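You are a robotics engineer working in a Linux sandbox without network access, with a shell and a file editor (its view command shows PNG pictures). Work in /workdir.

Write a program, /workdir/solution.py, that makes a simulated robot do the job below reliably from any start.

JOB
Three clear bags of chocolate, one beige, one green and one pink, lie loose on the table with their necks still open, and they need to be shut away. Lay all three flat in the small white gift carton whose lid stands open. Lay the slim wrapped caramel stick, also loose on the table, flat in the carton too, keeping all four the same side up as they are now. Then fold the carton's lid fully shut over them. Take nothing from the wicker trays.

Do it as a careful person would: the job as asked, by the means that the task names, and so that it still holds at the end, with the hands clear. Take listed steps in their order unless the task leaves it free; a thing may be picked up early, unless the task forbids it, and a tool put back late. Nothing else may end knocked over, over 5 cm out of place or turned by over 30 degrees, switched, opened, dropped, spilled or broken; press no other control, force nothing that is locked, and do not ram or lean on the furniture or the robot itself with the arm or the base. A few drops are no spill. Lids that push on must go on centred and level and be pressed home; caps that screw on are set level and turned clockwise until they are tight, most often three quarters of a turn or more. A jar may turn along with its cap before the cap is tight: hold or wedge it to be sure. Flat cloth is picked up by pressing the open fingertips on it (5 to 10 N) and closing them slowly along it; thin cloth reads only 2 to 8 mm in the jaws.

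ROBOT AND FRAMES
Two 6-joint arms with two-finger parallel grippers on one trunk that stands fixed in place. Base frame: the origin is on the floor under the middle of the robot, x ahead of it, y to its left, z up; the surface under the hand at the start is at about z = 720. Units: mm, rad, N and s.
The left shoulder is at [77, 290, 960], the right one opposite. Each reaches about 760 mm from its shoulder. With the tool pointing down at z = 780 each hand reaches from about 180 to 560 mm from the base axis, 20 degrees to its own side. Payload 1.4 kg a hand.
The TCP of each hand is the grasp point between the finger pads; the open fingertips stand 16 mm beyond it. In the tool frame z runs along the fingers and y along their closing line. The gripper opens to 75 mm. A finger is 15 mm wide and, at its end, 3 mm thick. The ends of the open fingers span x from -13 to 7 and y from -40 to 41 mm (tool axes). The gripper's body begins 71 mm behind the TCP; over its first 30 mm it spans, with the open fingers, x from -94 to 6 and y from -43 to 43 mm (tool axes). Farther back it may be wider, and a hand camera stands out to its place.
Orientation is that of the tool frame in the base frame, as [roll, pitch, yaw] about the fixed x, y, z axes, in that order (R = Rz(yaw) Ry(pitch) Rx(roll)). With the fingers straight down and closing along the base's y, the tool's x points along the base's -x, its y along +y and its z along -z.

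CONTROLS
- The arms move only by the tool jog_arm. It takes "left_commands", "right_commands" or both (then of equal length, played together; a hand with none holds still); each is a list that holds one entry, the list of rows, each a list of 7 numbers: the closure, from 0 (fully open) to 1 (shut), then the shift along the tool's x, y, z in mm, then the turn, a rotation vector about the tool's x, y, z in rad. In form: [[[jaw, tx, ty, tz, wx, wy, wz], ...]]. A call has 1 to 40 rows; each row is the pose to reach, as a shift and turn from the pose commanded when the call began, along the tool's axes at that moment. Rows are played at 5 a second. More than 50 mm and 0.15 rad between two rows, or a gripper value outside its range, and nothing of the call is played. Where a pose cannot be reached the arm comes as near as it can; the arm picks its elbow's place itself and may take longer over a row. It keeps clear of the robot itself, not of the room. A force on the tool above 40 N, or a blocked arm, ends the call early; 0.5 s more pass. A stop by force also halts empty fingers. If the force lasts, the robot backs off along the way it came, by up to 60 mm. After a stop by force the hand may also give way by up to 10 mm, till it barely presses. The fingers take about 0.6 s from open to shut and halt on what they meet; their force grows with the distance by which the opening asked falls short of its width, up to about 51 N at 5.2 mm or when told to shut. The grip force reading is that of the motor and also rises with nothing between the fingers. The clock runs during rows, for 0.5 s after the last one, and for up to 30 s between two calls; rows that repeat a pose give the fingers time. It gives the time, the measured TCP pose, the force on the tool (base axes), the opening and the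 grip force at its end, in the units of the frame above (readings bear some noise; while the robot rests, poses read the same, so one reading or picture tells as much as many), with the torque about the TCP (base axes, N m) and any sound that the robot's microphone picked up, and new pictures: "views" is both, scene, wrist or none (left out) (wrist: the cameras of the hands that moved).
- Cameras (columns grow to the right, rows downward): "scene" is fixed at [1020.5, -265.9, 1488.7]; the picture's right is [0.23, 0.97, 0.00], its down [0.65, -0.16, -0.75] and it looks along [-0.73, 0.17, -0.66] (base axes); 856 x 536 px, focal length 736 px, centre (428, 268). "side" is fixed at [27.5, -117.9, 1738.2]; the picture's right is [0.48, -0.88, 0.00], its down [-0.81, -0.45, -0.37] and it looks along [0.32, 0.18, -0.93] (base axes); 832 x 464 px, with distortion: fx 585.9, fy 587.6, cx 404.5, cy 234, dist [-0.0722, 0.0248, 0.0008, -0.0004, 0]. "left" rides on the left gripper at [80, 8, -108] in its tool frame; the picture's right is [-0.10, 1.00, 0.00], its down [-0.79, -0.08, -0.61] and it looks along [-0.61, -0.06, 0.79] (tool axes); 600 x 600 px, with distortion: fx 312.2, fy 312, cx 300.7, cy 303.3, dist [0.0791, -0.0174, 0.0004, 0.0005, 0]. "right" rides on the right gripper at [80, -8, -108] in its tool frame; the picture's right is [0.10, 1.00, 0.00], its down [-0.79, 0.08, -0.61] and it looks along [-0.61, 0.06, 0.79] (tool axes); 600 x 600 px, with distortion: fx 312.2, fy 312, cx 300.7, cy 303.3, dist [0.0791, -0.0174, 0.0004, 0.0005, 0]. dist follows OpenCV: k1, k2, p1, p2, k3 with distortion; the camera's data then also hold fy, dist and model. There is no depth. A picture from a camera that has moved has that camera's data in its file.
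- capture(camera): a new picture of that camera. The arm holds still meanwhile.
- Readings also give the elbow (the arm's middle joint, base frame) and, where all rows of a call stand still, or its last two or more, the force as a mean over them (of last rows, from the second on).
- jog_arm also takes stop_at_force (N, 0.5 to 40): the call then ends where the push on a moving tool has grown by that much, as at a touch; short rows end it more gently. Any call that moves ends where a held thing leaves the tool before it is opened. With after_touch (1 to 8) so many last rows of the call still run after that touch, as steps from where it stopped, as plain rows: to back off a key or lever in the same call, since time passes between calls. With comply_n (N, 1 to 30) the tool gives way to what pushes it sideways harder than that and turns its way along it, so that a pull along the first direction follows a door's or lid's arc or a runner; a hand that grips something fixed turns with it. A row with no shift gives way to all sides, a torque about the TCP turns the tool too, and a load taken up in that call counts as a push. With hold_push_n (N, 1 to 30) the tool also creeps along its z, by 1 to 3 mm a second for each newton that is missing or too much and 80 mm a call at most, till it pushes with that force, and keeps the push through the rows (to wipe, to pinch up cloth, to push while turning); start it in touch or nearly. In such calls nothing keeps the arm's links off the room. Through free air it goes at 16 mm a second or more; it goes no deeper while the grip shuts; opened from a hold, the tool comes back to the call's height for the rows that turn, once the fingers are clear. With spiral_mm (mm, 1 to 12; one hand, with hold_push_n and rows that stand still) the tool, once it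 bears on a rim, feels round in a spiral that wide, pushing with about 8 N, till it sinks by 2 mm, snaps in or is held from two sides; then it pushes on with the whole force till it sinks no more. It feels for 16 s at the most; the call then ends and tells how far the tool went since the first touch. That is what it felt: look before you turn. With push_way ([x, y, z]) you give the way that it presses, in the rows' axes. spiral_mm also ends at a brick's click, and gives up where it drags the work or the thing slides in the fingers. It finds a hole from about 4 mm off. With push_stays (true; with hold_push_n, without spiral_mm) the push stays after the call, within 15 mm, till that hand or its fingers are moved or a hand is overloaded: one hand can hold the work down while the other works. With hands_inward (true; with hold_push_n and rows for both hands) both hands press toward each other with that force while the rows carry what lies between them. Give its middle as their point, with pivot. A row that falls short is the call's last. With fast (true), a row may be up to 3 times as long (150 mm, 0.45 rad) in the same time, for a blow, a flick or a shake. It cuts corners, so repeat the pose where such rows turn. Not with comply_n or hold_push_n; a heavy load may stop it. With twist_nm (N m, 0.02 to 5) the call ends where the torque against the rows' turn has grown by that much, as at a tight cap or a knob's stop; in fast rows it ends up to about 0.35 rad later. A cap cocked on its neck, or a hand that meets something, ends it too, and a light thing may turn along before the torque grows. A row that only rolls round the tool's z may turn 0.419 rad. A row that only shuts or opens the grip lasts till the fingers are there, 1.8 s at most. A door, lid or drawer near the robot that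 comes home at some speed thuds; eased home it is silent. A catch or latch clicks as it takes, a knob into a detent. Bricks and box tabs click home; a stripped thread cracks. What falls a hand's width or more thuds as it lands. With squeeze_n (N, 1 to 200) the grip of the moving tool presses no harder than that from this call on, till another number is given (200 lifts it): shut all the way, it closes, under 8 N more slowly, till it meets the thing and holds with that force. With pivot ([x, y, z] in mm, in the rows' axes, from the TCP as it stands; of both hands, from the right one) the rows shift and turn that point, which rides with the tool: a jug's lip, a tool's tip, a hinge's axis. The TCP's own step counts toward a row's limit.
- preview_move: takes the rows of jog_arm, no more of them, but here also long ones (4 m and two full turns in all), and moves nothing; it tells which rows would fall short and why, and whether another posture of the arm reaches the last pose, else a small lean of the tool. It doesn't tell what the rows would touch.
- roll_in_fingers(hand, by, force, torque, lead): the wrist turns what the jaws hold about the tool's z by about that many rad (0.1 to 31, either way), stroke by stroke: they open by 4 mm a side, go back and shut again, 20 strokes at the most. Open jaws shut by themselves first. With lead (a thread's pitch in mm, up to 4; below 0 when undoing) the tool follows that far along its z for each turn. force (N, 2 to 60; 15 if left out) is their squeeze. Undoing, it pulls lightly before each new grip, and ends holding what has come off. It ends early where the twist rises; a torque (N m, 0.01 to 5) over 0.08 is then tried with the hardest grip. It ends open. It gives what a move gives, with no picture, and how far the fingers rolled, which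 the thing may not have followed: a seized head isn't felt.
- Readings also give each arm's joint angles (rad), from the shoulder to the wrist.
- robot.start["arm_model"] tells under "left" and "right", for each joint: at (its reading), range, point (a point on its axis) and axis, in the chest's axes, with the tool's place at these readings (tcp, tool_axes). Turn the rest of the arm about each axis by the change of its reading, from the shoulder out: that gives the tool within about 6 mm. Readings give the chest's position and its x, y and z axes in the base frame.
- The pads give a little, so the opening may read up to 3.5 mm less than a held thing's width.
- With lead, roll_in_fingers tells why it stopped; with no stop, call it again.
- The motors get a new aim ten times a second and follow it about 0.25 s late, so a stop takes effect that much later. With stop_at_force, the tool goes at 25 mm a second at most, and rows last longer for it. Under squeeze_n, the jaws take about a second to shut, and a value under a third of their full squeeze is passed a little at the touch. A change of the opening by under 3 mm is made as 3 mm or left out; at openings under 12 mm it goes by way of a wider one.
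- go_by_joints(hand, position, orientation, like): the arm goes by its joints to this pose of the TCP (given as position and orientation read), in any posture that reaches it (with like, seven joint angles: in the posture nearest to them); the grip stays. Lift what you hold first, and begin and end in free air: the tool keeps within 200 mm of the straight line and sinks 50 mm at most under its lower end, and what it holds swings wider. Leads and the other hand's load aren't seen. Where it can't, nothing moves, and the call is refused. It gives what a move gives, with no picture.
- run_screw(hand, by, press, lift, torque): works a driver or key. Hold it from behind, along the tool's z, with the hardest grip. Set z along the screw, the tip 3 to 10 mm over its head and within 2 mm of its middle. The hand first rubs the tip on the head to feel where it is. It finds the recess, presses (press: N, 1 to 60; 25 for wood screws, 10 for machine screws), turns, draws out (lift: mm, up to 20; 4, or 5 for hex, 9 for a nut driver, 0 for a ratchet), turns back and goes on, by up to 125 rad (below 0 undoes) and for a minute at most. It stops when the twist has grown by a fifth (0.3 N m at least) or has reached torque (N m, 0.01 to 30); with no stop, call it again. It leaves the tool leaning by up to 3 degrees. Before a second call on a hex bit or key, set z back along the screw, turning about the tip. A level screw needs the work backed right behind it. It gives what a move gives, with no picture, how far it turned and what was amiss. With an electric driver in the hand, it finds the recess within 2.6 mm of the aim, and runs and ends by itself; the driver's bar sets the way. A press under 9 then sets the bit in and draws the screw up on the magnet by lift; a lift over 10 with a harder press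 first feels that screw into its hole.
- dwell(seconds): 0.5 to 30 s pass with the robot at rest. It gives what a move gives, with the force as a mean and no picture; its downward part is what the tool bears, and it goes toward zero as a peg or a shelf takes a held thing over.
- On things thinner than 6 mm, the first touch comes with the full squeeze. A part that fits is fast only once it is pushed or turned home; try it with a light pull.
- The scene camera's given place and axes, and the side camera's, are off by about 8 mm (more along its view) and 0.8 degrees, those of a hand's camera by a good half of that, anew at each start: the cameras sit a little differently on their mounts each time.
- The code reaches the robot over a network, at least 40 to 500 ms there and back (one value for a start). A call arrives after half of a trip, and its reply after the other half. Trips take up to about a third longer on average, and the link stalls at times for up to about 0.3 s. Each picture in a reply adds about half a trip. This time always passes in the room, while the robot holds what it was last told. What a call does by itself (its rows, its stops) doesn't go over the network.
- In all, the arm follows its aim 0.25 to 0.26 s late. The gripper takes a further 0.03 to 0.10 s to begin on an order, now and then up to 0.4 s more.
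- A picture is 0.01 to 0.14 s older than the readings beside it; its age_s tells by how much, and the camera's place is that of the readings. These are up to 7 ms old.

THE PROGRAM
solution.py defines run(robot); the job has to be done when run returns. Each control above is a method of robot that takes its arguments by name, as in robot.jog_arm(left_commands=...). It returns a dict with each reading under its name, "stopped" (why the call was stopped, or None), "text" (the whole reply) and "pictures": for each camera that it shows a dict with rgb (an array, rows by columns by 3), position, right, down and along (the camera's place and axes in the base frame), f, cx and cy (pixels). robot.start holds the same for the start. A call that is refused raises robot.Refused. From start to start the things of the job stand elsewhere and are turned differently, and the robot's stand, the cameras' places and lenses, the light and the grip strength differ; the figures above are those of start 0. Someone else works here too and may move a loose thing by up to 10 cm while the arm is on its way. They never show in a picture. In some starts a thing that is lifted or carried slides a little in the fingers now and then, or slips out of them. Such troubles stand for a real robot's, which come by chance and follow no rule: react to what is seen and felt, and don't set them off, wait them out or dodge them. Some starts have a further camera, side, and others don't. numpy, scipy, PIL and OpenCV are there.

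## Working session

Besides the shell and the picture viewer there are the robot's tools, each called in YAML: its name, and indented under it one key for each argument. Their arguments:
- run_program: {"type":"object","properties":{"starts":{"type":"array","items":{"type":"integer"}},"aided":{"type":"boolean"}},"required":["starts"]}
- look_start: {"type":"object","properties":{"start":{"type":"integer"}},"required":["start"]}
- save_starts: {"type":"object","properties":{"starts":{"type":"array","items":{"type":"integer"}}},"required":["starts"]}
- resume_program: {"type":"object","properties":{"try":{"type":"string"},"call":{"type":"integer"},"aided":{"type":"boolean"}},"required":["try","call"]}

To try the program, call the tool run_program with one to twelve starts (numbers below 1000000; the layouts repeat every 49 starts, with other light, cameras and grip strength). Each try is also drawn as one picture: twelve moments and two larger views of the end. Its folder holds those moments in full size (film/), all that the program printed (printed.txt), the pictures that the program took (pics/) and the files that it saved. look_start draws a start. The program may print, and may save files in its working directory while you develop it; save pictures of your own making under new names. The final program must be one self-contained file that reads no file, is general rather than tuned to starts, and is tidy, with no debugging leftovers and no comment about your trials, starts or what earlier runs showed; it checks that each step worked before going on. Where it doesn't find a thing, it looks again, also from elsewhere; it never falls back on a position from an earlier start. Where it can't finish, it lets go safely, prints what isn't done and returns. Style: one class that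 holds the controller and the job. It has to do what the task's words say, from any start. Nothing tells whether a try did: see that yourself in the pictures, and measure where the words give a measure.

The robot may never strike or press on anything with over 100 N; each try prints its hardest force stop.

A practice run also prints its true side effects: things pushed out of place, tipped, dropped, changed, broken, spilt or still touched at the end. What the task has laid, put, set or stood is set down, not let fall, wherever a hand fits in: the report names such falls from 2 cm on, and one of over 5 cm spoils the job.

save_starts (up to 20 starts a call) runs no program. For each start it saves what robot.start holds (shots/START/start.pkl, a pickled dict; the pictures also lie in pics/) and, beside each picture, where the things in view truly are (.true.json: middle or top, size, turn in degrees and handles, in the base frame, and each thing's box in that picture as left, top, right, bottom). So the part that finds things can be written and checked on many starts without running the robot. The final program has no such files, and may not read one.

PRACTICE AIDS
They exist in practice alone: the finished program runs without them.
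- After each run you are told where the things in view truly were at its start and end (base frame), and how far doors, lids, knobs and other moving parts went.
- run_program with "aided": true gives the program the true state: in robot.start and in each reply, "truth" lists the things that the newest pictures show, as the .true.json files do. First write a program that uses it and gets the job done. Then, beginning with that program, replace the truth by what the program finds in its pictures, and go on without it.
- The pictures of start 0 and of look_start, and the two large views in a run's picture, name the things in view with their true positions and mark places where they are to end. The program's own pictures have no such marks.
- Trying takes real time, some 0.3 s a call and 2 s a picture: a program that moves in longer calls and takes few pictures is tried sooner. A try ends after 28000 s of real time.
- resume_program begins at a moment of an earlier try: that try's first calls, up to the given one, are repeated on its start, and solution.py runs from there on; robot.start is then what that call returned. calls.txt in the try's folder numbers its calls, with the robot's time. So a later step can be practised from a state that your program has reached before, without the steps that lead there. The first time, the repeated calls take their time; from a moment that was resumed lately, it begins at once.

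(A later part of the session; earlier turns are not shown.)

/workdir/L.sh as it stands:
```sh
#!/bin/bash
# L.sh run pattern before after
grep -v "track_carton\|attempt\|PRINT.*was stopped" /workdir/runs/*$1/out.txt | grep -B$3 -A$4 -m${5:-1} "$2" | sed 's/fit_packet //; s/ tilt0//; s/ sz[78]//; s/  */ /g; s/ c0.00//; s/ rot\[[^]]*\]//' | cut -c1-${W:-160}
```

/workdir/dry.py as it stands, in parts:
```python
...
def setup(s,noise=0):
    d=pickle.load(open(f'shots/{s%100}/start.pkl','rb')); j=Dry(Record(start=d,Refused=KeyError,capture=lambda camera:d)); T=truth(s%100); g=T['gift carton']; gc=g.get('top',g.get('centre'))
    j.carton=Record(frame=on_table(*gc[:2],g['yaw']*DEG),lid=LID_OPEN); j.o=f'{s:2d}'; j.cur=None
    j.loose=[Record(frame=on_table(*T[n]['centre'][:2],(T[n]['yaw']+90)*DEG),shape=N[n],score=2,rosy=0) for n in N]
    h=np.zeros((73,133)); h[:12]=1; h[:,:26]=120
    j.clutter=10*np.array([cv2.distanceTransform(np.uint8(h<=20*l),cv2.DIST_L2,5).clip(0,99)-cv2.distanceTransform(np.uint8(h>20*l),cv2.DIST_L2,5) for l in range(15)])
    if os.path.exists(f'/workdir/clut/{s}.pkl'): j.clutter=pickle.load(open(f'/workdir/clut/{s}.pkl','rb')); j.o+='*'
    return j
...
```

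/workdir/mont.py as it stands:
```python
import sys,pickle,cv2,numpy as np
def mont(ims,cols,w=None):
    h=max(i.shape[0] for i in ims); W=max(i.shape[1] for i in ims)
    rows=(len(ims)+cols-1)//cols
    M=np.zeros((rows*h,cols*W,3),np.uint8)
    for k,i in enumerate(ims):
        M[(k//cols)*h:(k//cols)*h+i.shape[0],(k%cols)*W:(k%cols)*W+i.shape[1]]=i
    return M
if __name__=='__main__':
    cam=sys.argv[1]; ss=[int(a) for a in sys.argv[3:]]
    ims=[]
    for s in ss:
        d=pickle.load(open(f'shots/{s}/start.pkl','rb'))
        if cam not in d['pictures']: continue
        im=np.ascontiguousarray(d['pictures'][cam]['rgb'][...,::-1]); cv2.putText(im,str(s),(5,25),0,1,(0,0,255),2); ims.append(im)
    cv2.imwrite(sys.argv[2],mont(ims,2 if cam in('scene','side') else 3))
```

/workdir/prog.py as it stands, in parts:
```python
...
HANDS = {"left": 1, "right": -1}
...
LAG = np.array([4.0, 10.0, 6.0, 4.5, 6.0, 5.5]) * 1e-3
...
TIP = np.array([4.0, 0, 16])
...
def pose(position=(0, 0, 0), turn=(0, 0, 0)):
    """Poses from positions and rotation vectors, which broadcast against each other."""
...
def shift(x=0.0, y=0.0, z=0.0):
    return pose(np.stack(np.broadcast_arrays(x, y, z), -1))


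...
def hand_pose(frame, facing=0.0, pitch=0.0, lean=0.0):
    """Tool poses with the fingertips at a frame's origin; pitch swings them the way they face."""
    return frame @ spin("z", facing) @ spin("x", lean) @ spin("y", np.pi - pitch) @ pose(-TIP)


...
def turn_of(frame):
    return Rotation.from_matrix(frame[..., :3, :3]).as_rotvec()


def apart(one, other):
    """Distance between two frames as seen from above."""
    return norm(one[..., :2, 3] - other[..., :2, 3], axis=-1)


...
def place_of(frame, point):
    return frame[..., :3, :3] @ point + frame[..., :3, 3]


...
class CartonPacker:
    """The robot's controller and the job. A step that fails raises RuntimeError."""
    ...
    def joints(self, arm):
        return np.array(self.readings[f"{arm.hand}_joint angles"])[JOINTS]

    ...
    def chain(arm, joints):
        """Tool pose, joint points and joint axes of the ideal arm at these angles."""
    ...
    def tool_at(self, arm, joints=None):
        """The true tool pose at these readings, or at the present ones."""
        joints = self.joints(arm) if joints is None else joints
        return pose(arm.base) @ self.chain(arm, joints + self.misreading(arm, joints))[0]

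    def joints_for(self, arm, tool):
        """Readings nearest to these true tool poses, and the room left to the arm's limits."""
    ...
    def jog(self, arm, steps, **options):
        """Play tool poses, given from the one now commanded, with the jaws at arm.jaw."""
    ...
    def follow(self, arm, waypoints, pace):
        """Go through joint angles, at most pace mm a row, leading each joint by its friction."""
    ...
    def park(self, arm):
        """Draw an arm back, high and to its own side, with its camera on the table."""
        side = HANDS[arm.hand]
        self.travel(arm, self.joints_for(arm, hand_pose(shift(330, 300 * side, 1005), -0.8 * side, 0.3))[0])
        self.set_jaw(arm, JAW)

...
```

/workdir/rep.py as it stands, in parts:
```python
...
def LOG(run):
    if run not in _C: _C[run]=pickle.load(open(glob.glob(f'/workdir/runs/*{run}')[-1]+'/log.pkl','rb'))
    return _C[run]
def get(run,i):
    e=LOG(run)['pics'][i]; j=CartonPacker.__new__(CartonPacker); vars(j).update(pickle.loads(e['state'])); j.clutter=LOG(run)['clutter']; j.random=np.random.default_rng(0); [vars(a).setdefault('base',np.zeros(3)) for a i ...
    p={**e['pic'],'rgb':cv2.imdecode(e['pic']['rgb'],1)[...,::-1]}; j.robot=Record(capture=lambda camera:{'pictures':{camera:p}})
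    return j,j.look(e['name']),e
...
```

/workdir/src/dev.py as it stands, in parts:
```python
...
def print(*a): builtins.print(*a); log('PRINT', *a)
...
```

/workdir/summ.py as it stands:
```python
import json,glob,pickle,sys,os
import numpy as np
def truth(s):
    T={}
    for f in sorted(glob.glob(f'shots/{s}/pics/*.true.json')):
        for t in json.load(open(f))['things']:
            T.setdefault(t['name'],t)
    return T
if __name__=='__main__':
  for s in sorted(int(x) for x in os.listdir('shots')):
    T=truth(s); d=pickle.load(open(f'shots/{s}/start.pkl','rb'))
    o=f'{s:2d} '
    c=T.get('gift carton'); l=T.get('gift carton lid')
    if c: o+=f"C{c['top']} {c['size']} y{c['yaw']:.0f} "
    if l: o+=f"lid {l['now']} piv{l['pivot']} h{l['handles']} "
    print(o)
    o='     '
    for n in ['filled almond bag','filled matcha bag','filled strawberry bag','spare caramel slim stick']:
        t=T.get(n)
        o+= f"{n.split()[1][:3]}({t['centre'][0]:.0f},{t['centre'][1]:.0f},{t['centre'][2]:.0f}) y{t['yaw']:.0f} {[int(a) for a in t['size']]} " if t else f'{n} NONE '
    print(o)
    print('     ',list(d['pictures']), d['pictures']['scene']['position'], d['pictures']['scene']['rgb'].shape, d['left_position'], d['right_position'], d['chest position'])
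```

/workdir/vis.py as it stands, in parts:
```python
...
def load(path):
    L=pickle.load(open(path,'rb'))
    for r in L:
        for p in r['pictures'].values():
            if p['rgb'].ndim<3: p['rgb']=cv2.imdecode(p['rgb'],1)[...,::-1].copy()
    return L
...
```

run_program:
  starts: [1,18,20,16,25,29]
  aided: true

```text
start 1: the program ran to its end; ended at 804 s after 338 calls; force stops 0; side effects: none; picture: runs/012_start1/film.png
truly, at the start (base frame, mm): filled almond bag middle [432.0, -157.0, 724.0], turned 106.0 degrees; gift carton top [420.0, 78.0, 722.0], turned -3.0 degrees; filled matcha bag middle [331.0, -273.0, 724.0], turned -121.0 degrees; filled strawberry bag middle [425.0, 255.0, 724.0], turned 31.0 degrees; spare caramel slim stick middle [630.0, 189.0, 723.0], turned 159.0 degrees; gift carton lid middle [503.0, 73.0, 810.0], turned to 120.1 degrees (shut 0.0, open 150.0); lemon cake middle [302.0, -498.0, 762.0], turned -97.0 degrees; berry cake middle [266.0, -497.0, 759.0], turned -97.0 degrees; berry cake middle [236.0, -494.0, 760.0], turned -97.0 degrees; lemon cake middle [331.0, -500.0, 762.0], turned -97.0 degrees; lemon cake middle [361.0, -503.0, 764.0], turned -97.0 degrees; white cake middle [298.0, -552.0, 762.0], turned -97.0 degrees; pistachio cake middle [266.0, -554.0, 761.0], turned -97.0 degrees; pistachio cake middle [236.0, -550.0, 761.0], turned -97.0 degrees; white cake middle [330.0, -554.0, 764.0], turned -97.0 degrees; gift carton middle [420.0, 78.0, 739.0], turned -3.0 degrees
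truly, at the end (base frame, mm): filled almond bag middle [437.0, 67.0, 745.0], turned 177.0 degrees; gift carton top [428.0, 77.0, 722.0], turned -3.0 degrees; filled matcha bag middle [424.0, 79.0, 728.0], turned -4.0 degrees; filled strawberry bag middle [426.0, 82.0, 737.0], turned -6.0 degrees; spare caramel slim stick middle [644.0, 183.0, 723.0], turned 178.0 degrees; gift carton lid middle [514.0, 72.0, 809.0], turned to 121.8 degrees (shut 0.0, open 150.0); lemon cake middle [331.0, -500.0, 762.0], turned -97.0 degrees; lemon cake middle [361.0, -503.0, 764.0], turned -97.0 degrees; blueberry name card middle [525.0, -339.0, 734.0], turned -99.0 degrees; caramel name card middle [515.0, -407.0, 734.0], turned -99.0 degrees; white cake middle [330.0, -554.0, 764.0], turned -97.0 degrees; white cake middle [361.0, -557.0, 768.0], turned -97.0 degrees; blueberry chocolate bar middle [574.0, -349.0, 755.0], turned -103.0 degrees; caramel chocolate bar middle [564.0, -417.0, 755.0], turned -103.0 degrees; cake menu card middle [197.0, -534.0, 757.0], turned -97.0 degrees; blueberry chocolate bar middle [594.0, -356.0, 756.0], turned -104.0 degrees
truly, parts that move: gift carton lid turns from 0 (shut) to 150 (open) degrees: 120.1 at the start, 120.1 to 121.8 on the way, 121.8 at the end; spray bottle trigger turns from 0 (shut) to 20 (open) degrees: -0 at the start, -0 to -0 on the way, -0 at the end
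Setback: the bag is not where it was seen.
Setback: the bag does not come to rest where it should.
Setback: the right arm was stopped: stopped in row 26 (right hand): the held thing left the tool; the commanded pose is now the measured one.
Setback: the bag is not where it was left.
Setback: the left hand has missed the caramel stick.
Setback: the left hand stays 6 mm from its aim.
Setback: the left hand has missed the caramel stick.
Setback: the left hand has missed the caramel stick.
Setback: the left hand has missed the caramel stick.
Not done: laying the caramel stick in, shutting the lid.

start 18: the program ran to its end; ended at 245 s after 89 calls; force stops 0; side effects: open bag is still touched; picture: runs/012_start18/film.png
truly, at the start (base frame, mm): filled almond bag middle [241.0, -142.0, 724.0], turned 88.0 degrees; gift carton top [322.0, -20.0, 722.0], turned -109.0 degrees; filled matcha bag middle [218.0, -238.0, 724.0], turned -66.0 degrees; filled strawberry bag middle [267.0, 191.0, 724.0], turned -42.0 degrees; spare caramel slim stick middle [422.0, 85.0, 723.0], turned -90.0 degrees; gift carton lid middle [295.0, -100.0, 810.0], turned to 120.1 degrees (shut 0.0, open 150.0); gift carton middle [322.0, -20.0, 739.0], turned -109.0 degrees; blueberry name card middle [557.0, -332.0, 734.0], turned -96.0 degrees; lemon cake middle [343.0, -501.0, 762.0], turned -94.0 degrees; lemon cake middle [372.0, -502.0, 762.0], turned -94.0 degrees; berry cake middle [306.0, -502.0, 759.0], turned -94.0 degrees; berry cake middle [277.0, -500.0, 760.0], turned -94.0 degrees; lemon cake middle [402.0, -504.0, 764.0], turned -94.0 degrees; caramel name card middle [551.0, -400.0, 734.0], turned -96.0 degrees; blueberry chocolate bar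 middle [607.0, -340.0, 755.0], turned -100.0 degrees; paper cup middle [599.0, -77.0, 759.0], turned -94.0 degrees
truly, at the end (base frame, mm): filled almond bag middle [241.0, -142.0, 724.0], turned 88.0 degrees; gift carton top [322.0, -20.0, 722.0], turned -109.0 degrees; filled matcha bag middle [463.0, -175.0, 747.0], turned 0.0 degrees; filled strawberry bag middle [325.0, -25.0, 728.0], turned 71.0 degrees; spare caramel slim stick middle [422.0, 85.0, 723.0], turned -90.0 degrees; gift carton lid middle [295.0, -100.0, 810.0], turned to 120.2 degrees (shut 0.0, open 150.0); paper cup middle [599.0, -77.0, 759.0], turned -94.0 degrees; gift carton middle [322.0, -20.0, 739.0], turned -109.0 degrees; paper cup middle [626.0, 21.0, 759.0], turned -94.0 degrees; blueberry chocolate bar middle [607.0, -340.0, 755.0], turned -100.0 degrees; blueberry chocolate bar middle [627.0, -346.0, 756.0], turned -101.0 degrees; blueberry chocolate bar middle [647.0, -344.0, 756.0], turned -101.0 degrees; blueberry chocolate bar middle [668.0, -342.0, 757.0], turned -103.0 degrees; caramel chocolate bar middle [600.0, -407.0, 755.0], turned -100.0 degrees; blueberry chocolate bar middle [689.0, -344.0, 759.0], turned -101.0 degrees; caramel chocolate bar middle [620.0, -413.0, 755.0], turned -100.0 degrees
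truly, parts that move: gift carton lid turns from 0 (shut) to 150 (open) degrees: 120.1 at the start, 120.1 to 120.2 on the way, 120.2 at the end; spray bottle trigger turns from 0 (shut) to 20 (open) degrees: -0 at the start, -0 to -0 on the way, -0 at the end
Setback: the right hand stays 6 mm from its aim.
Setback: the bag can't be set down as it is held.
Setback: the bag can't be set down as it is held.
Setback: the bag can't be set down as it is held.
Setback: the bag can't be set down as it is held.
Setback: the bag can't be set down as it is held.
Setback: the bag can't be set down as it is held.
Setback: the bag can't be set down as it is held.
Setback: the bag can't be set down as it is held.
Setback: the bag can't be set down as it is held.
Setback: the bag can't be set down as it is held.
Setback: the bag can't be set down as it is held.
Setback: the bag can't be set down as it is held.
Setback: the bag can't be set down as it is held.
Setback: the bag can't be set down as it is held.
Not done: laying the second bag in, laying the third bag in, laying the caramel stick in, shutting the lid.

start 20: the program ran to its end; ended at 511 s after 235 calls; force stops 0; side effects: none; picture: runs/012_start20/film.png
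truly, at the start (base frame, mm): filled almond bag middle [200.0, -231.0, 724.0], turned 52.0 degrees; gift carton top [389.0, 30.0, 722.0], turned -81.0 degrees; filled matcha bag middle [394.0, -252.0, 724.0], turned -118.0 degrees; filled strawberry bag middle [259.0, 206.0, 724.0], turned -121.0 degrees; spare caramel slim stick middle [574.0, 305.0, 723.0], turned -177.0 degrees; gift carton lid middle [402.0, -53.0, 810.0], turned to 120.1 degrees (shut 0.0, open 150.0); gift carton middle [389.0, 30.0, 739.0], turned -81.0 degrees; blueberry name card middle [543.0, -216.0, 734.0], turned -89.0 degrees; lemon cake middle [352.0, -411.0, 762.0], turned -87.0 degrees; lemon cake middle [381.0, -408.0, 762.0], turned -87.0 degrees; berry cake middle [316.0, -417.0, 759.0], turned -87.0 degrees; lemon cake middle [411.0, -406.0, 764.0], turned -87.0 degrees; berry cake middle [287.0, -419.0, 760.0], turned -86.0 degrees; blueberry chocolate bar middle [594.0, -217.0, 755.0], turned -93.0 degrees; caramel name card middle [545.0, -284.0, 734.0], turned -89.0 degrees; blueberry chocolate bar middle [615.0, -221.0, 756.0], turned -93.0 degrees
truly, at the end (base frame, mm): filled almond bag middle [384.0, 30.0, 745.0], turned 96.0 degrees; gift carton top [389.0, 30.0, 722.0], turned -81.0 degrees; filled matcha bag middle [390.0, 29.0, 728.0], turned -81.0 degrees; filled strawberry bag middle [390.0, 28.0, 737.0], turned -81.0 degrees; spare caramel slim stick middle [394.0, 31.0, 753.0], turned -80.0 degrees; gift carton lid middle [389.0, 33.0, 759.0], turned to -0.0 degrees (shut 0.0, open 150.0); lemon cake middle [352.0, -411.0, 762.0], turned -87.0 degrees; lemon cake middle [381.0, -408.0, 762.0], turned -87.0 degrees; berry cake middle [316.0, -417.0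, 759.0], turned -87.0 degrees; lemon cake middle [411.0, -406.0, 764.0], turned -87.0 degrees; berry cake middle [287.0, -419.0, 760.0], turned -86.0 degrees; white cake middle [357.0, -466.0, 762.0], turned -87.0 degrees; white cake middle [389.0, -462.0, 764.0], turned -87.0 degrees; pistachio cake middle [326.0, -473.0, 761.0], turned -87.0 degrees; white cake middle [420.0, -459.0, 768.0], turned -87.0 degrees; pistachio cake middle [297.0, -475.0, 761.0], turned -87.0 degrees
truly, parts that move: gift carton lid turns from 0 (shut) to 150 (open) degrees: 120.1 at the start, -0 to 120.5 on the way, -0 at the end; spray bottle trigger turns from 0 (shut) to 20 (open) degrees: -0 at the start, -0 to -0 on the way, -0 at the end
The job is done.

start 16: the program ran to its end; ended at 427 s after 200 calls; force stops 0; side effects: none; picture: runs/012_start16/film.png
truly, at the start (base frame, mm): filled almond bag middle [311.0, -25.0, 724.0], turned -87.0 degrees; gift carton top [358.0, 119.0, 722.0], turned -128.0 degrees; filled matcha bag middle [306.0, -138.0, 724.0], turned 47.0 degrees; filled strawberry bag middle [273.0, 395.0, 724.0], turned 27.0 degrees; spare caramel slim stick middle [592.0, 288.0, 723.0], turned 141.0 degrees; gift carton lid middle [306.0, 53.0, 810.0], turned to 120.1 degrees (shut 0.0, open 150.0); gift carton middle [358.0, 119.0, 739.0], turned -128.0 degrees; sponge middle [509.0, 430.0, 736.0]; spray bottle trigger middle [637.0, 454.0, 945.0], turned to -0.0 degrees (shut 0.0, open 20.0); blueberry name card middle [550.0, -257.0, 734.0], turned -90.0 degrees; blueberry chocolate bar middle [600.0, -258.0, 755.0], turned -94.0 degrees
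truly, at the end (base frame, mm): filled almond bag middle [358.0, 126.0, 745.0], turned 53.0 degrees; gift carton top [358.0, 119.0, 722.0], turned -128.0 degrees; filled matcha bag middle [370.0, 113.0, 737.0], turned 52.0 degrees; filled strawberry bag middle [357.0, 119.0, 728.0], turned 52.0 degrees; spare caramel slim stick middle [360.0, 119.0, 753.0], turned 51.0 degrees; gift carton lid middle [360.0, 122.0, 759.0], turned to -0.0 degrees (shut 0.0, open 150.0); lemon cake middle [357.0, -450.0, 762.0], turned -87.0 degrees; lemon cake middle [386.0, -447.0, 762.0], turned -88.0 degrees; berry cake middle [320.0, -455.0, 759.0], turned -88.0 degrees; lemon cake middle [415.0, -445.0, 764.0], turned -87.0 degrees; berry cake middle [291.0, -457.0, 760.0], turned -87.0 degrees; white cake middle [361.0, -504.0, 762.0], turned -88.0 degrees; white cake middle [393.0, -501.0, 764.0], turned -87.0 degrees; white cake middle [424.0, -499.0, 768.0], turned -88.0 degrees; pistachio cake middle [330.0, -511.0, 761.0], turned -88.0 degrees; pistachio cake middle [300.0, -513.0, 761.0], turned -88.0 degrees
truly, parts that move: gift carton lid turns from 0 (shut) to 150 (open) degrees: 120.1 at the start, -0 to 120.5 on the way, -0 at the end; spray bottle trigger turns from 0 (shut) to 20 (open) degrees: -0 at the start, -0 to -0 on the way, -0 at the end
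The job is done.

start 25: the program ran to its end; ended at 620 s after 235 calls; force stops 0; side effects: none; picture: runs/012_start25/film.png
truly, at the start (base frame, mm): filled almond bag middle [468.0, -228.0, 724.0], turned -131.0 degrees; gift carton top [526.0, 32.0, 722.0], turned -127.0 degrees; filled matcha bag middle [278.0, -261.0, 724.0], turned -87.0 degrees; filled strawberry bag middle [317.0, 280.0, 724.0], turned -48.0 degrees; spare caramel slim stick middle [544.0, 267.0, 723.0], turned -9.0 degrees; gift carton lid middle [475.0, -34.0, 810.0], turned to 120.1 degrees (shut 0.0, open 150.0); cake menu card middle [339.0, -461.0, 757.0], turned -86.0 degrees; berry cake middle [370.0, -414.0, 760.0], turned -86.0 degrees; pistachio cake middle [381.0, -469.0, 761.0], turned -86.0 degrees; berry cake middle [400.0, -411.0, 759.0], turned -86.0 degrees; pistachio cake middle [411.0, -467.0, 761.0], turned -86.0 degrees; tart menu card middle [347.0, -559.0, 749.0], turned -87.0 degrees; milk tart middle [387.0, -575.0, 760.0], turned -87.0 degrees; white cake middle [441.0, -459.0, 762.0], turned -86.0 degrees; dark cake middle [424.0, -519.0, 757.0], turned -85.0 degrees; lemon cake middle [436.0, -405.0, 762.0], turned -86.0 degrees
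truly, at the end (base frame, mm): filled almond bag middle [537.0, 28.0, 737.0], turned -134.0 degrees; gift carton top [527.0, 32.0, 722.0], turned -128.0 degrees; filled matcha bag middle [530.0, 40.0, 745.0], turned 51.0 degrees; filled strawberry bag middle [533.0, 26.0, 728.0], turned -128.0 degrees; spare caramel slim stick middle [537.0, 29.0, 753.0], turned -128.0 degrees; gift carton lid middle [529.0, 35.0, 759.0], turned to -0.0 degrees (shut 0.0, open 150.0); berry cake middle [370.0, -414.0, 760.0], turned -86.0 degrees; berry cake middle [400.0, -411.0, 759.0], turned -86.0 degrees; lemon cake middle [436.0, -405.0, 762.0], turned -86.0 degrees; cake menu card middle [339.0, -461.0, 757.0], turned -86.0 degrees; lemon cake middle [465.0, -401.0, 762.0], turned -86.0 degrees; pistachio cake middle [381.0, -469.0, 761.0], turned -86.0 degrees; pistachio cake middle [411.0, -467.0, 761.0], turned -86.0 degrees; lemon cake middle [494.0, -399.0, 764.0], turned -86.0 degrees; white cake middle [441.0, -459.0, 762.0], turned -86.0 degrees; white cake middle [473.0, -455.0, 764.0], turned -86.0 degrees
truly, parts that move: gift carton lid turns from 0 (shut) to 150 (open) degrees: 120.1 at the start, -0 to 120.5 on the way, -0 at the end; spray bottle trigger turns from 0 (shut) to 20 (open) degrees: -0 at the start, -0 to -0 on the way, -0 at the end
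Setback: the left hand has missed the bag.
The job is done.

start 29: the program ran to its end; ended at 402 s after 213 calls; force stops 0; side effects: none; picture: runs/012_start29/film.png
truly, at the start (base frame, mm): filled almond bag middle [363.0, -112.0, 724.0], turned 6.0 degrees; gift carton top [435.0, 142.0, 722.0], turned 50.0 degrees; filled matcha bag middle [424.0, -256.0, 724.0], turned -79.0 degrees; filled strawberry bag middle [417.0, 335.0, 724.0], turned -79.0 degrees; spare caramel slim stick middle [652.0, 271.0, 723.0], turned -100.0 degrees; gift carton lid middle [488.0, 206.0, 810.0], turned to 120.1 degrees (shut 0.0, open 150.0); berry cake middle [355.0, -428.0, 760.0], turned -89.0 degrees; cake menu card middle [322.0, -474.0, 757.0], turned -89.0 degrees; berry cake middle [384.0, -427.0, 759.0], turned -89.0 degrees; pistachio cake middle [363.0, -484.0, 761.0], turned -89.0 degrees; pistachio cake middle [392.0, -483.0, 761.0], turned -89.0 degrees; lemon cake middle [421.0, -423.0, 762.0], turned -89.0 degrees; white cake middle [424.0, -477.0, 762.0], turned -89.0 degrees; lemon cake middle [450.0, -421.0, 762.0], turned -89.0 degrees; white cake middle [456.0, -474.0, 764.0], turned -89.0 degrees; dark cake middle [403.0, -536.0, 757.0], turned -88.0 degrees
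truly, at the end (base frame, mm): filled almond bag middle [438.0, 142.0, 728.0], turned 51.0 degrees; gift carton top [435.0, 142.0, 722.0], turned 50.0 degrees; filled matcha bag middle [439.0, 142.0, 745.0], turned -130.0 degrees; filled strawberry bag middle [440.0, 140.0, 737.0], turned -129.0 degrees; spare caramel slim stick middle [450.0, 133.0, 753.0], turned -130.0 degrees; gift carton lid middle [433.0, 139.0, 759.0], turned to -0.0 degrees (shut 0.0, open 150.0); berry cake middle [355.0, -428.0, 760.0], turned -89.0 degrees; berry cake middle [384.0, -427.0, 759.0], turned -89.0 degrees; lemon cake middle [421.0, -423.0, 762.0], turned -89.0 degrees; lemon cake middle [450.0, -421.0, 762.0], turned -89.0 degrees; cake menu card middle [322.0, -474.0, 757.0], turned -89.0 degrees; pistachio cake middle [363.0, -484.0, 761.0], turned -89.0 degrees; lemon cake middle [479.0, -420.0, 764.0], turned -89.0 degrees; pistachio cake middle [392.0, -483.0, 761.0], turned -89.0 degrees; white cake middle [424.0, -477.0, 762.0], turned -89.0 degrees; white cake middle [456.0, -474.0, 764.0], turned -89.0 degrees
truly, parts that move: gift carton lid turns from 0 (shut) to 150 (open) degrees: 120.1 at the start, -0 to 120.5 on the way, -0 at the end; spray bottle trigger turns from 0 (shut) to 20 (open) degrees: -0 at the start, -0 to -0 on the way, -0 at the end
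The job is done.
```

```bash
cd /workdir && rm -rf runs/*/pics; W=140 ./L.sh 012_start1 "does not come to rest" 9 24 | grep -v "plan_grip\|note_p"; echo; W=140 ./L.sh 012_start1 "missed the car" 7 14 | grep -v "note_p"; head -4 runs/012_start1/out.txt | tail -3
```

```text
[51] p25 refind o0.34 s0.78 r-0.16 t1.08 moved[0.9 3. 0. ]/1.5 ERR matcha [-0.4 -2.1 0. ]/2.5
[60] lower h2.3 d[-1.8 0. ] F[0.3, 0.1, 2.8]
[61] set_jaw w42.7
[63] p26 pick o0.56 s0.87 r-0.16 c0.83 t1.80 moved[-3. -0.9 0. ]/-1.5 ERR matcha [-4.9 -4. 2.9]/1.0
[66] p27 lay o0.04 s0.84 r-0.16 c0.82 t1.23 moved[-0. 0. 0.]/0.0 ERR matcha [-2.6 -3.8 3.1]/0.8 tilt1
[66] fit_carton p27 right met63 share0.86 lid121.0 ERR [ 3.2 -1.1 2.4]/-0.5
[71] slide miss[ 2.5 -0.2 -0.3]
[75] lower h12.8 d[3.8 5.5] F[-3.2, -2.9, -0.8]
[75] PRINT Setback: the bag does not come to rest where it should.
[80] slide miss[-0.2 -1.3 -1.6]
[86] lower h4.5 d[0.8 1.5] F[-2.9, -6.2, 0.6]
[98] p32 refind o0.38 s0.76 r-0.16 t1.10 moved[2. 0.9 0. ]/-1.5 ERR matcha [ 0. -0.1 0. ]/-1.5
[101] p33 refind o0.37 s0.69 r-0.15 t1.01 moved[ 0. -1. 0.]/-0.0 ERR matcha [-0. -1.1 0. ]/-1.5
[109] lower h3.9 d[ 0.4 -1.5] F[-1.1, 1.4, -1.7]
[110] set_jaw w41.1
[112] p34 pick o0.51 s0.76 r-0.15 c0.82 t1.66 moved[ 2. -0. 0.]/0.0 ERR matcha [ 2.2 -0.8 4.3]/-0.3
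[114] p35 lay o0.00 s0.74 r-0.15 c0.87 t1.22 moved[-0. 0. 0.]/1.5 ERR matcha [ 4. -2.5 2.4]/1.2
[114] fit_carton p35 left met68 share0.91 lid121.0 ERR [1.7 0.7 0.6]/-0.3
[123] lower h2.5 d[-0.1 0.2] F[-1.9, 1.3, 0.6]
[127] p36 lay o0.00 s0.87 r-0.15 c0.93 t1.37 moved[-2. 0.1 0. ]/-1.5 ERR matcha [ 1.1 -1.4 0. ]/-0.7
[127] count_in True [-0.4 1.3 4. ]/88.6 carton ERR [1.7 0.7 0. ]/-0.3
[134] p41 refind o0.51 s0.78 r0.04 t1.17 moved[0.1 3. 0. ]/-1.5 ERR almond [-0.4 1.1 0. ]/0.5
[137] p42 refind o0.37 s0.83 r0.04 t1.08 moved[0. 2. 0.]/0.0 ERR almond [-0.4 3.1 0. ]/0.5
[146] lower h1.2 d[0.1 1. ] F[1.8, 0.6, -0.2]
[147] set_jaw w42.9
[149] p43 pick o0.39 s0.74 r0.04 c1.00 t1.62 moved[2. 1. 0.]/0.0 ERR almond [1.2 2.2 1.3]/0.6
[150] TEXT stopped in row 26 (right hand): the held thing left the tool; the commanded pose is now the measured one ['stopped in row 26 (rig

[251] plan_grip 7.4 left p38 s-45 l-4 a-45 w75 
[253] p79 refind o0.59 s0.56 r0.08 t1.10 moved[-3.2 -6.9 0. ]/-1.5 ERR caramel [-3.5 -3. 1. ]/-1.5
[253] plan_grip 5.4 left p38 s-45 l0 a-45 w75 
[255] p80 refind o0.60 s0.53 r0.08 t1.05 moved[-1. -1. 0.]/1.5 ERR caramel [-4.5 -4. 1. ]/0.0
[260] lower h18.9 d[ 3.7 -1. ] F[10.3, -1.8, -2.1]
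[261] set_jaw w0.0
[261] PRINT Setback: the left hand has missed the caramel stick.
[269] plan_grip 8.4 left p38 s-45 l-4 a-45 w75 
[271] p85 refind o0.58 s0.59 r0.08 t1.10 moved[-2.2 -6.9 0. ]/-1.5 ERR caramel [-2.5 -3.1 1. ]/-1.5
[271] plan_grip 6.3 left p38 s-45 l0 a-45 w75 
[273] p86 refind o0.47 s0.60 r0.08 t0.98 moved[-5.1 1.9 0. ]/1.5 ERR caramel [-7.5 -1.1 1. ]/0.0
[276] PRINT Setback: the left hand stays 6 mm from its aim.
[283] plan_grip 9.3 left p38 s-45 l-4 a-45 w75 
[285] p91 refind o0.59 s0.54 r0.08 t1.08 moved[-3.2 -5.9 0. ]/-1.5 ERR caramel [-3.4 -2. 1. ]/-1.5
[285] plan_grip 6.5 left p45 s-45 l0 a-45 w75 
[287] p92 refind o0.59 s0.61 r0.06 t1.13 moved[-3. -0.1 0. ]/1.5 ERR caramel [-6.4 -2. 1. ]/0.0
[295] lower h3.6 d[ 4.6 -1.2] F[-0.7, -0.1, 1.5]
[296] set_jaw w0.4
[296] PRINT Setback: the left hand has missed the caramel stick.
[6] fit_carton p2 left met66 share0.54 lid121.0 ERR [ -2.7  28.9 -14.6]/-179.8
[28] calibrate n10 miss[1.1 0.6 1.1 1.6 1.6 1.7 3.2 1.6 1.2 1. ] ERR [ 1.8 -0.4  0. ]/-0.1
    off[-0.9 -0.   0.3 -5.9 -1.8 -1.1] sag[0.6 0.4 3.9 4.7] m[ 2.2 -2.6 -6.4]
```

```bash
cd /workdir && cat > t16.py <<'E'
from rep import *
import itertools
for run in sys.argv[1:]:
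    L=LOG(run); j=get(run,len(L['pics'])-1)[0]; print(run)
    for why,g in itertools.groupby(L['moves'],lambda e:e['why']):
        if why!='lower': continue
        g=list(g); a=j.arms[g[0]['hand']]; z=lambda q:place_of(j.tool_at(a,q),TIP)[2]-720
        print(g[0]['n'],g[0]['hand'][0],'H' if g[0]['held'] else ' ',f"r{apart(j.tool_at(a,g[0]['here']),pose(a.points[0])):.0f} {z(g[0]['here']):.0f}:",' '.join(f"{z(e['W'][-1]):.0f}({z(e['got'])-z(e['W'][-1]):.1f})" for e in g if 'got' in e))
E
python3 t16.py 012_start1 012_start25
```

```text
012_start1
54 r   r261 21: 11(-0.7) 8(-1.5) 4(-0.8) 1(1.8) -3(4.9)
71 r H r520 21: 15(1.0) 12(4.0) 8(8.4)
80 r H r465 15: 11(1.8) 8(1.5) 4(1.5) 1(3.4) -3(7.0)
103 l   r292 22: 12(1.7) 8(1.5) 5(1.5) 1(3.0) -2(6.4)
117 l H r430 22: 16(0.5) 12(-2.8) 9(-1.9) 5(2.1) 2(5.0)
139 r   r411 22: 11(0.7) 8(1.4) 4(0.3) 1(0.9) -3(3.7) -6(7.2)
178 l   r414 22: 12(-0.2) 8(0.6) 5(-3.0) 1(0.3) -2(2.6) -6(6.5)
194 l H r426 29: 24(-0.4) 21(-0.2) 17(-0.6) 14(1.4) 10(4.9)
216 l   r408 21: 12(2.4) 8(2.0) 5(1.7) 1(2.2) -2(5.9)
236 l H r453 39: 33(-0.3) 29(0.5) 26(0.4) 22(1.9) 19(5.9)
258 l   r582 22: 12(7.3)
289 l   r583 22: 12(0.7) 8(-0.2) 5(2.4) 1(3.5) -2(6.2)
311 l   r571 24: 12(4.5) 8(5.8)
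328 l   r570 21: 12(-1.2) 8(0.4) 5(2.8) 1(6.3)
012_start25
39 l   r248 22: 11(-1.0) 8(-0.6) 4(0.0) 1(0.9) -3(4.3)
55 l H r526 21: 15(2.1) 12(3.3) 8(6.6)
75 l   r651 22: 11(9.3)
93 l   r635 21: 11(4.3) 8(1.6) 4(1.5) 1(5.9) -3(7.1)
111 l H r515 30: 24(-1.0) 20(-1.2) 17(0.9) 13(3.1) 10(6.1)
142 r   r216 22: 12(0.2) 8(-0.0) 5(-0.1) 1(3.0) -2(6.6)
161 r H r571 42: 37(3.6) 34(-1.2) 30(0.0) 27(2.9) 23(5.7)
185 l   r481 22: 11(1.3) 8(0.0) 4(2.6) 1(1.8) -3(4.2) -6(6.8)
201 l H r525 45: 41(0.5) 37(1.9) 34(2.2) 30(3.1) 27(4.4) 23(7.0)
221 l   r542 52: 49(-3.1) 46(2.5) 42(2.2) 39(2.5) 35(6.1) 32(9.4) 28(11.6)
```

```bash
cd /workdir && cat > t17.py <<'E'
from rep import *
import itertools
# residual joint error by direction, and slide sequences that ended badly
for run in sys.argv[1:]:
    L=LOG(run); j=get(run,len(L['pics'])-1)[0]
    for h in HANDS:
        M=[e for e in L['moves'] if e['hand']==h and 'got' in e and e['why'] in('travel','lift','slide')]
        if len(M)<8: continue
        E=np.array([(e['got']-e['W'][-1])*np.sign(e['lead2']) for e in M])*1e3; R=np.array([e['lead']*e['lead2']<0 for e in M]); big=np.array([abs(e['W'][-1]-e['here'])>.03 for e in M])
        f=lambda m:' '.join(f"{np.median(E[m[:,i],i]):5.1f}±{1.48*np.median(abs(E[m[:,i],i]-np.median(E[m[:,i],i]))):.1f}" for i in range(6))
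        print(run[4:],h[0],'rev',f(R&big),'| same',f(~R&big))
    for why,g in itertools.groupby(L['moves'],lambda e:(e['why'],e['W'][-1].tobytes())):
        g=list(g); a=j.arms[g[0]['hand']]
        if why[0]=='slide' and 'got' in g[-1] and norm((j.tool_at(a,g[-1]['got'])-j.tool_at(a,g[-1]['W'][-1]))[:3,3])>4.5:
            for e in g: print('   ',e['n'],'need',(e['W'][-1]-e['here'])*1e3,'err',(e['got']-e['W'][-1])*1e3,(j.tool_at(a,e['got'])-j.tool_at(a,e['W'][-1]))[:3,3])
E
python3 t17.py 012_start1 012_start18 012_start25 012_start16 012_start20 012_start29 2>&1 | grep -v "Warn\|ret \|return "
```

```text
start1 l rev   1.9±3.1   0.8±4.4  -1.7±12.7  -2.8±5.1   0.7±3.8   1.0±2.4 | same   0.4±4.1  -2.0±8.8   2.2±10.4  -0.6±6.8  -1.0±4.4   1.0±4.5
start1 r rev   0.1±2.1  -1.0±5.1  -1.8±7.7  -0.6±8.1  -2.7±3.2  -1.7±6.0 | same  -0.6±3.3  -2.9±8.3   2.3±5.6   2.5±7.6  -0.4±2.4  -1.2±2.4
    273 need [ -3.12  48.82 -36.28   6.04  11.18   9.19] err [-0.88  3.18  4.28  0.96 -6.18 -6.19] [-2.22  0.12 -3.56]
    274 need [ 0.88 -3.18 -4.28 -0.96  6.18  6.19] err [-0.88  3.18 -7.72  0.96  3.82 -1.19] [1.43 0.97 0.75]
    275 need [ 0.88 -3.18  7.72 -0.96 -3.82  1.19] err [-0.88  2.18 13.28 -4.04 -1.18  4.81] [-3.32  0.73 -5.35]
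start18 l rev  -1.2±2.2   4.1±3.2   0.3±4.3  -2.5±7.5   1.6±5.1   2.2±1.3 | same   0.8±2.2  -1.1±5.9   0.7±3.4  -2.9±6.7   1.9±5.6  -0.8±3.5
start18 r rev   2.4±1.9   4.4±6.9  -1.0±1.6   5.2±6.4   2.1±2.0   0.0±5.3 | same   1.1±2.7  -1.8±1.9   1.4±4.0  -1.8±3.3  -0.8±2.1   1.7±2.7
    86 need [ 0.72 10.23 -0.39 -7.5   3.38 -0.92] err [  1.28   8.77 -11.61  -4.5   -2.38   0.92] [ 1.58  2.15 -2.41]
    87 need [-1.28 -8.77 11.61  4.5   2.38 -0.92] err [-3.72  3.77 15.39  2.5  -0.38 -8.08] [-3.87 -4.65 -3.35]
    88 need [  3.72  -3.77 -15.39  -2.5    0.38   8.08] err [  1.28  -2.23 -18.61   3.5   -0.38  11.92] [3.49 3.47 3.77]
start25 l rev   2.3±2.3   3.7±3.1   4.4±6.4   3.6±4.6  -1.4±4.6   0.6±1.9 | same   0.1±2.1  -0.3±4.9   0.4±6.8  -0.1±3.7   0.3±3.6   1.0±5.1
start25 r rev   5.5±1.9   0.2±3.1   2.6±4.4  -1.3±2.0   2.4±1.2   3.2±2.1 | same   0.9±2.3  -0.4±2.5   1.9±6.4   0.4±7.4   1.1±2.9   1.8±4.3
start16 l rev  -0.3±1.5   0.5±3.0  -3.0±5.6   0.8±5.1  -1.0±2.5   0.8±3.9 | same   1.1±1.6  -1.2±6.5  -1.7±5.2  -0.3±4.7  -0.8±5.9  -2.3±2.3
start20 l rev   1.3±1.9   0.4±2.1   1.0±7.7  -0.0±4.3   0.8±0.6  -1.2±2.4 | same   0.5±3.3  -1.4±3.7   0.9±3.2  -3.1±5.4   0.7±7.1   2.9±3.6
start20 r rev   2.6±4.3  -1.8±3.6   1.4±9.9  -1.3±4.0   6.0±1.9  -0.2±4.3 | same   2.3±3.9  -0.8±2.8  -1.5±6.5  -2.3±4.6  -1.5±6.5   0.3±6.0
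start29 l rev  -1.7±1.8  -3.9±3.8  -3.8±5.9  -3.3±3.8   0.6±4.0  -0.4±3.0 | same  -2.0±2.4   0.7±5.3  -6.0±5.6  -3.7±7.1  -0.8±4.8  -1.2±4.2
start29 r rev  -0.2±3.0   2.5±4.2   2.2±3.3   1.3±2.2  -1.6±1.9  -0.6±4.0 | same   0.8±3.0  -2.9±7.8  -2.5±8.6  -0.1±2.8   7.2±5.3  -1.0±2.0
```

```bash
cd /workdir && cp prog.py solution.py && cat >> solution.py <<'E'
import pickle
def run(robot):
    j=CartonPacker(robot); a=j.arms['left']; j.park(j.arms['right']); R=np.random.default_rng(1); out=[]
    for P in (hand_pose(shift(600,150,880),-.3,.6),hand_pose(shift(400,250,880),0,.1)):
        q0=j.joints_for(a,P)[0]; j.follow(a,[q0],36); c=j.joints(a)+a.lead
        for rows in (1,3,8):
            for k in range(24):
                if k%2==0: d=R.uniform(.018,.035,6)*np.sign(q0-c)
                else: d=np.sign(d)*R.uniform(.004,.014,6)
                T=j.chain(a,c+np.sin(np.linspace(0,np.pi/2,rows+1))[:,None]**2*d)[0]; j.jog(a,inv(T[0])@T[1:]); c=c+d
                q=j.joints(a)
                if k%6==5: j.readings.update(robot.dwell(seconds=1.5))
                out.append((rows,k,d,c,q,j.joints(a)))
    pickle.dump(out,open('lag.pkl','wb'))
E
```

```text
(no output)
```

run_program:
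  starts: [1]
  aided: true

```text
start 1: the program ran to its end; ended at 291 s after 171 calls; force stops 0; side effects: none; picture: runs/013_start1/film.png
truly, at the start (base frame, mm): filled almond bag middle [432.0, -157.0, 724.0], turned 106.0 degrees; gift carton top [420.0, 78.0, 722.0], turned -3.0 degrees; filled matcha bag middle [331.0, -273.0, 724.0], turned -121.0 degrees; filled strawberry bag middle [425.0, 255.0, 724.0], turned 31.0 degrees; spare caramel slim stick middle [630.0, 189.0, 723.0], turned 159.0 degrees; gift carton lid middle [503.0, 73.0, 810.0], turned to 120.1 degrees (shut 0.0, open 150.0); lemon cake middle [302.0, -498.0, 762.0], turned -97.0 degrees; berry cake middle [266.0, -497.0, 759.0], turned -97.0 degrees; berry cake middle [236.0, -494.0, 760.0], turned -97.0 degrees; lemon cake middle [331.0, -500.0, 762.0], turned -97.0 degrees; lemon cake middle [361.0, -503.0, 764.0], turned -97.0 degrees; white cake middle [298.0, -552.0, 762.0], turned -97.0 degrees; pistachio cake middle [266.0, -554.0, 761.0], turned -97.0 degrees; pistachio cake middle [236.0, -550.0, 761.0], turned -97.0 degrees; white cake middle [330.0, -554.0, 764.0], turned -97.0 degrees; gift carton middle [420.0, 78.0, 739.0], turned -3.0 degrees
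truly, at the end (base frame, mm): filled almond bag middle [432.0, -157.0, 724.0], turned 106.0 degrees; gift carton top [420.0, 78.0, 722.0], turned -3.0 degrees; filled matcha bag middle [331.0, -273.0, 724.0], turned -121.0 degrees; filled strawberry bag middle [425.0, 255.0, 724.0], turned 31.0 degrees; spare caramel slim stick middle [630.0, 189.0, 723.0], turned 159.0 degrees; gift carton lid middle [503.0, 73.0, 810.0], turned to 120.1 degrees (shut 0.0, open 150.0); gift carton middle [420.0, 78.0, 739.0], turned -3.0 degrees; sponge middle [598.0, 344.0, 736.0]; lemon cake middle [331.0, -500.0, 762.0], turned -97.0 degrees; lemon cake middle [302.0, -498.0, 762.0], turned -97.0 degrees; lemon cake middle [361.0, -503.0, 764.0], turned -97.0 degrees; berry cake middle [266.0, -497.0, 759.0], turned -97.0 degrees; berry cake middle [236.0, -494.0, 760.0], turned -97.0 degrees; spray bottle trigger middle [728.0, 347.0, 945.0], turned to -0.0 degrees (shut 0.0, open 20.0); blueberry name card middle [525.0, -339.0, 734.0], turned -99.0 degrees; caramel name card middle [515.0, -407.0, 734.0], turned -99.0 degrees
truly, parts that move: gift carton lid turns from 0 (shut) to 150 (open) degrees: 120.1 at the start, 120.1 to 120.1 on the way, 120.1 at the end; spray bottle trigger turns from 0 (shut) to 20 (open) degrees: -0 at the start, -0 to -0 on the way, -0 at the end
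```

```bash
cd /workdir && cat > t18.py <<'E'
import pickle,glob,numpy as np
np.set_printoptions(precision=1,suppress=True,linewidth=190)
o=pickle.load(open(sorted(glob.glob('runs/*/lag.pkl'))[-1],'rb'))
for b in range(0,len(o),24):
    g=o[b:b+24]; d,c,q,q2=(np.array([e[i] for e in g])*1e3 for i in(2,3,4,5)); e=c-q; s=np.sign(d)
    bias=np.array([np.linalg.lstsq(np.c_[s[:,i],np.ones(24)],e[:,i],rcond=None)[0][1] for i in range(6)]); l=(e-bias)*s
    print(g[0][0],'rev',l[::2].mean(0),'±',l[::2].std(0),'same',l[1::2].mean(0),'±',l[1::2].std(0),'creep',((q2-q)*s)[5::6].mean(0))
E
python3 t18.py
```

```text
1 rev [ 5.3 12.4  6.1  4.4  4.1  4.7] ± [2.1 5.4 5.7 4.1 3.4 2.5] same [ 3.5 13.6  6.1  4.9  5.6  6.4] ± [1.4 3.6 5.5 3.9 2.2 2.3] creep [ 0.2 -0.5  0.5  0.  -0.5  0. ]
3 rev [ 4.3 11.5  5.3  6.   4.5  5.7] ± [1.5 3.5 4.8 7.  2.5 1.3] same [ 3.9 14.2  5.2  6.1  5.3  4.6] ± [1.3 2.7 5.6 3.7 3.1 1.9] creep [ 0.  -0.5  0.   0.  -0.2  0. ]
8 rev [ 3.5 10.7  6.4  4.9  6.6  6.6] ± [1.3 4.2 3.9 3.2 1.8 2. ] same [ 3.2 12.3  2.4  4.3  5.1  3.7] ± [1.1 2.7 5.6 5.2 2.3 2. ] creep [ 0.5 -1.   0.   0.   1.   0. ]
1 rev [ 3.9 12.6  7.1  3.8  3.7  4.9] ± [1.1 2.4 1.9 2.1 2.1 2.2] same [ 3.8 10.4  5.1  2.7  5.5  4.9] ± [1.7 3.2 3.2 3.1 3.3 2.4] creep [-0.5  0.   0.   0.   0.   0. ]
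3 rev [4.5 9.  6.6 3.9 6.2 6.5] ± [1.4 2.9 5.6 3.6 2.2 2.7] same [3.2 9.7 6.  4.3 5.6 5.7] ± [1.6 3.  3.6 2.9 1.8 2.4] creep [0.  0.  0.  0.5 0.2 0. ]
8 rev [ 4.2 11.   7.8  5.5  5.2  5.7] ± [1.1 3.1 4.  3.8 2.  1.8] same [ 3.8 11.5  6.5  3.9  6.8  5.2] ± [1.7 1.8 3.3 2.  2.4 2.1] creep [ 0.   0.8  1.2  1.  -0.2  0. ]
```

```bash
cd /workdir && cat > t18.py <<'E'
from rep import *
import dry
np.set_printoptions(precision=1)
j=dry.setup(1); a=j.arms['left']
o=pickle.load(open(sorted(glob.glob('runs/*/lag.pkl'))[-1],'rb'))
for b in (0,72):
    g=o[b:b+72]; d,c,q,q2=(np.array([e[i] for e in g]) for i in(2,3,4,5)); s=np.sign(d)
    A=j.chain(a,c-s*LAG)[0]; B=j.chain(a,q)[0]; r=np.c_[(B-A)[:,:3,3],turn_of(B@inv(A))*1e3]
    print('std',r.std(0),'diff std',np.diff(r,axis=0).std(0),'diff2',(r[2:]-r[:-2]).std(0))
    print(r[:40,2]); print(((c-q)*1e3)[:40,1]); print(((c-q)*1e3)[:40,2]); print((d*1e3)[:40,2])
E
python3 t18.py
```

```text
std [0.9 0.9 2.5 2.9 5.7 2.7] diff std [1.2 1.2 3.1 3.9 6.9 3.6] diff2 [1.3 1.4 4.  4.4 8.4 4.4]
[-7.  -4.6  3.2  1.7 -0.6 -3.9 -1.7  1.3  0.4  1.   5.6 -1.2 -4.8 -4.9 -3.9 -2.5  1.5  0.3 -2.8 -3.5 -0.6 -0.8 -1.7  2.5 -3.1 -2.1 -2.1  1.  -4.3 -0.4 -3.7 -1.1  0.8  0.6 -2.7 -2.5 -4.1
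 -0.4  1.3 -2.9]
[-22.2 -19.2  10.2   5.8 -22.5 -23.7   3.3   9.9  11.8   9.6  -6.5 -16.9 -23.1 -21.9  -2.9   0.9   8.7   0.  -20.1 -25.4 -17.7 -20.7   5.5   9.5 -21.9 -20.9   3.8   5.7 -26.1 -22.1   1.4
   6.    5.9   8.2 -22.3 -24.9  -3.7   5.4 -14.6 -24.6]
[-8.5 -5.9 12.2 16.7 13.5  3.3 10.1  8.5 -9.1 -3.7 16.3 12.3  0.3 -3.3 12.8 10.7  0.2 12.1 12.5 21.3  2.9  7.1  8.5 13.3  4.3  4.3  5.3 14.5  6.6 11.4  7.   8.5  2.  -1.6 15.6 22.   4.6
  1.1 20.4 22.1]
[-20.5  -9.5  23.2  11.5 -27.2 -10.2  25.8  12.4 -29.6 -12.6  29.   12.1 -28.  -10.6  32.    8.  -24.5 -12.1  22.4   7.8 -30.4  -6.8  31.4   4.8 -23.   -7.   21.9   9.2 -30.9  -4.2  21.6
  12.5 -18.5  -9.6  28.2   9.4 -29.5  -5.4  21.3  10.7]
std [0.9 0.6 1.1 2.5 3.8 2.6] diff std [1.3 0.7 1.4 3.5 5.5 3.8] diff2 [1.3 0.8 1.6 3.6 6.3 3.6]
[ 1.5  0.8 -1.3 -0.7  1.  -0.6 -1.2 -1.6 -0.8 -1.2 -0.7  0.  -0.1 -0.7 -0.5 -0.2 -2.3 -1.   0.1 -1.4 -3.1  1.4  0.3 -1.4 -1.1  0.3 -0.8 -1.1  1.8 -0.8 -1.4 -1.  -1.  -0.9 -0.8 -0.9 -0.1
  0.2 -0.8 -0.3]
[ 18.6  17.5  -5.9  -7.1  19.7  19.3  -8.   -5.1  13.1  11.7  -8.8  -3.6  15.7  13.   15.5  18.7 -11.  -10.4  13.9  11.9 -13.   -1.8  15.4  12.1  -5.1   0.8  14.4  14.8  -3.8  -3.7   8.
  10.2  -3.5  -8.4  -4.9 -10.9  21.3  15.4  -4.6  -7.5]
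[ -0.1  -1.7 -17.9 -13.5 -15.5 -22.1  -1.5  -7.4 -13.9 -14.    1.2  -2.6 -14.9 -13.1  -4.2  -6.8 -15.4 -10.1   1.1  -2.7 -15.8 -11.5 -12.4 -15.3  -5.9  -7.6 -15.3 -17.2   4.9  -6.6  -9.5
 -10.1  -7.7  -0.4  -4.7   3.1 -22.6 -12.9  -5.1   1.5]
[ 28.9   5.4 -25.2  -5.6 -18.   -6.6  31.7  13.  -22.5  -7.1  31.2   8.2 -22.3 -11.2  24.9   9.3 -23.6 -13.7  30.2   6.3 -23.1  -4.7 -26.9  -7.8  31.4  10.3 -34.8 -10.9  31.1  10.5 -33.9
 -12.6  21.4   9.3  19.7   9.8 -34.6  -6.3  33.9  13.6]
```

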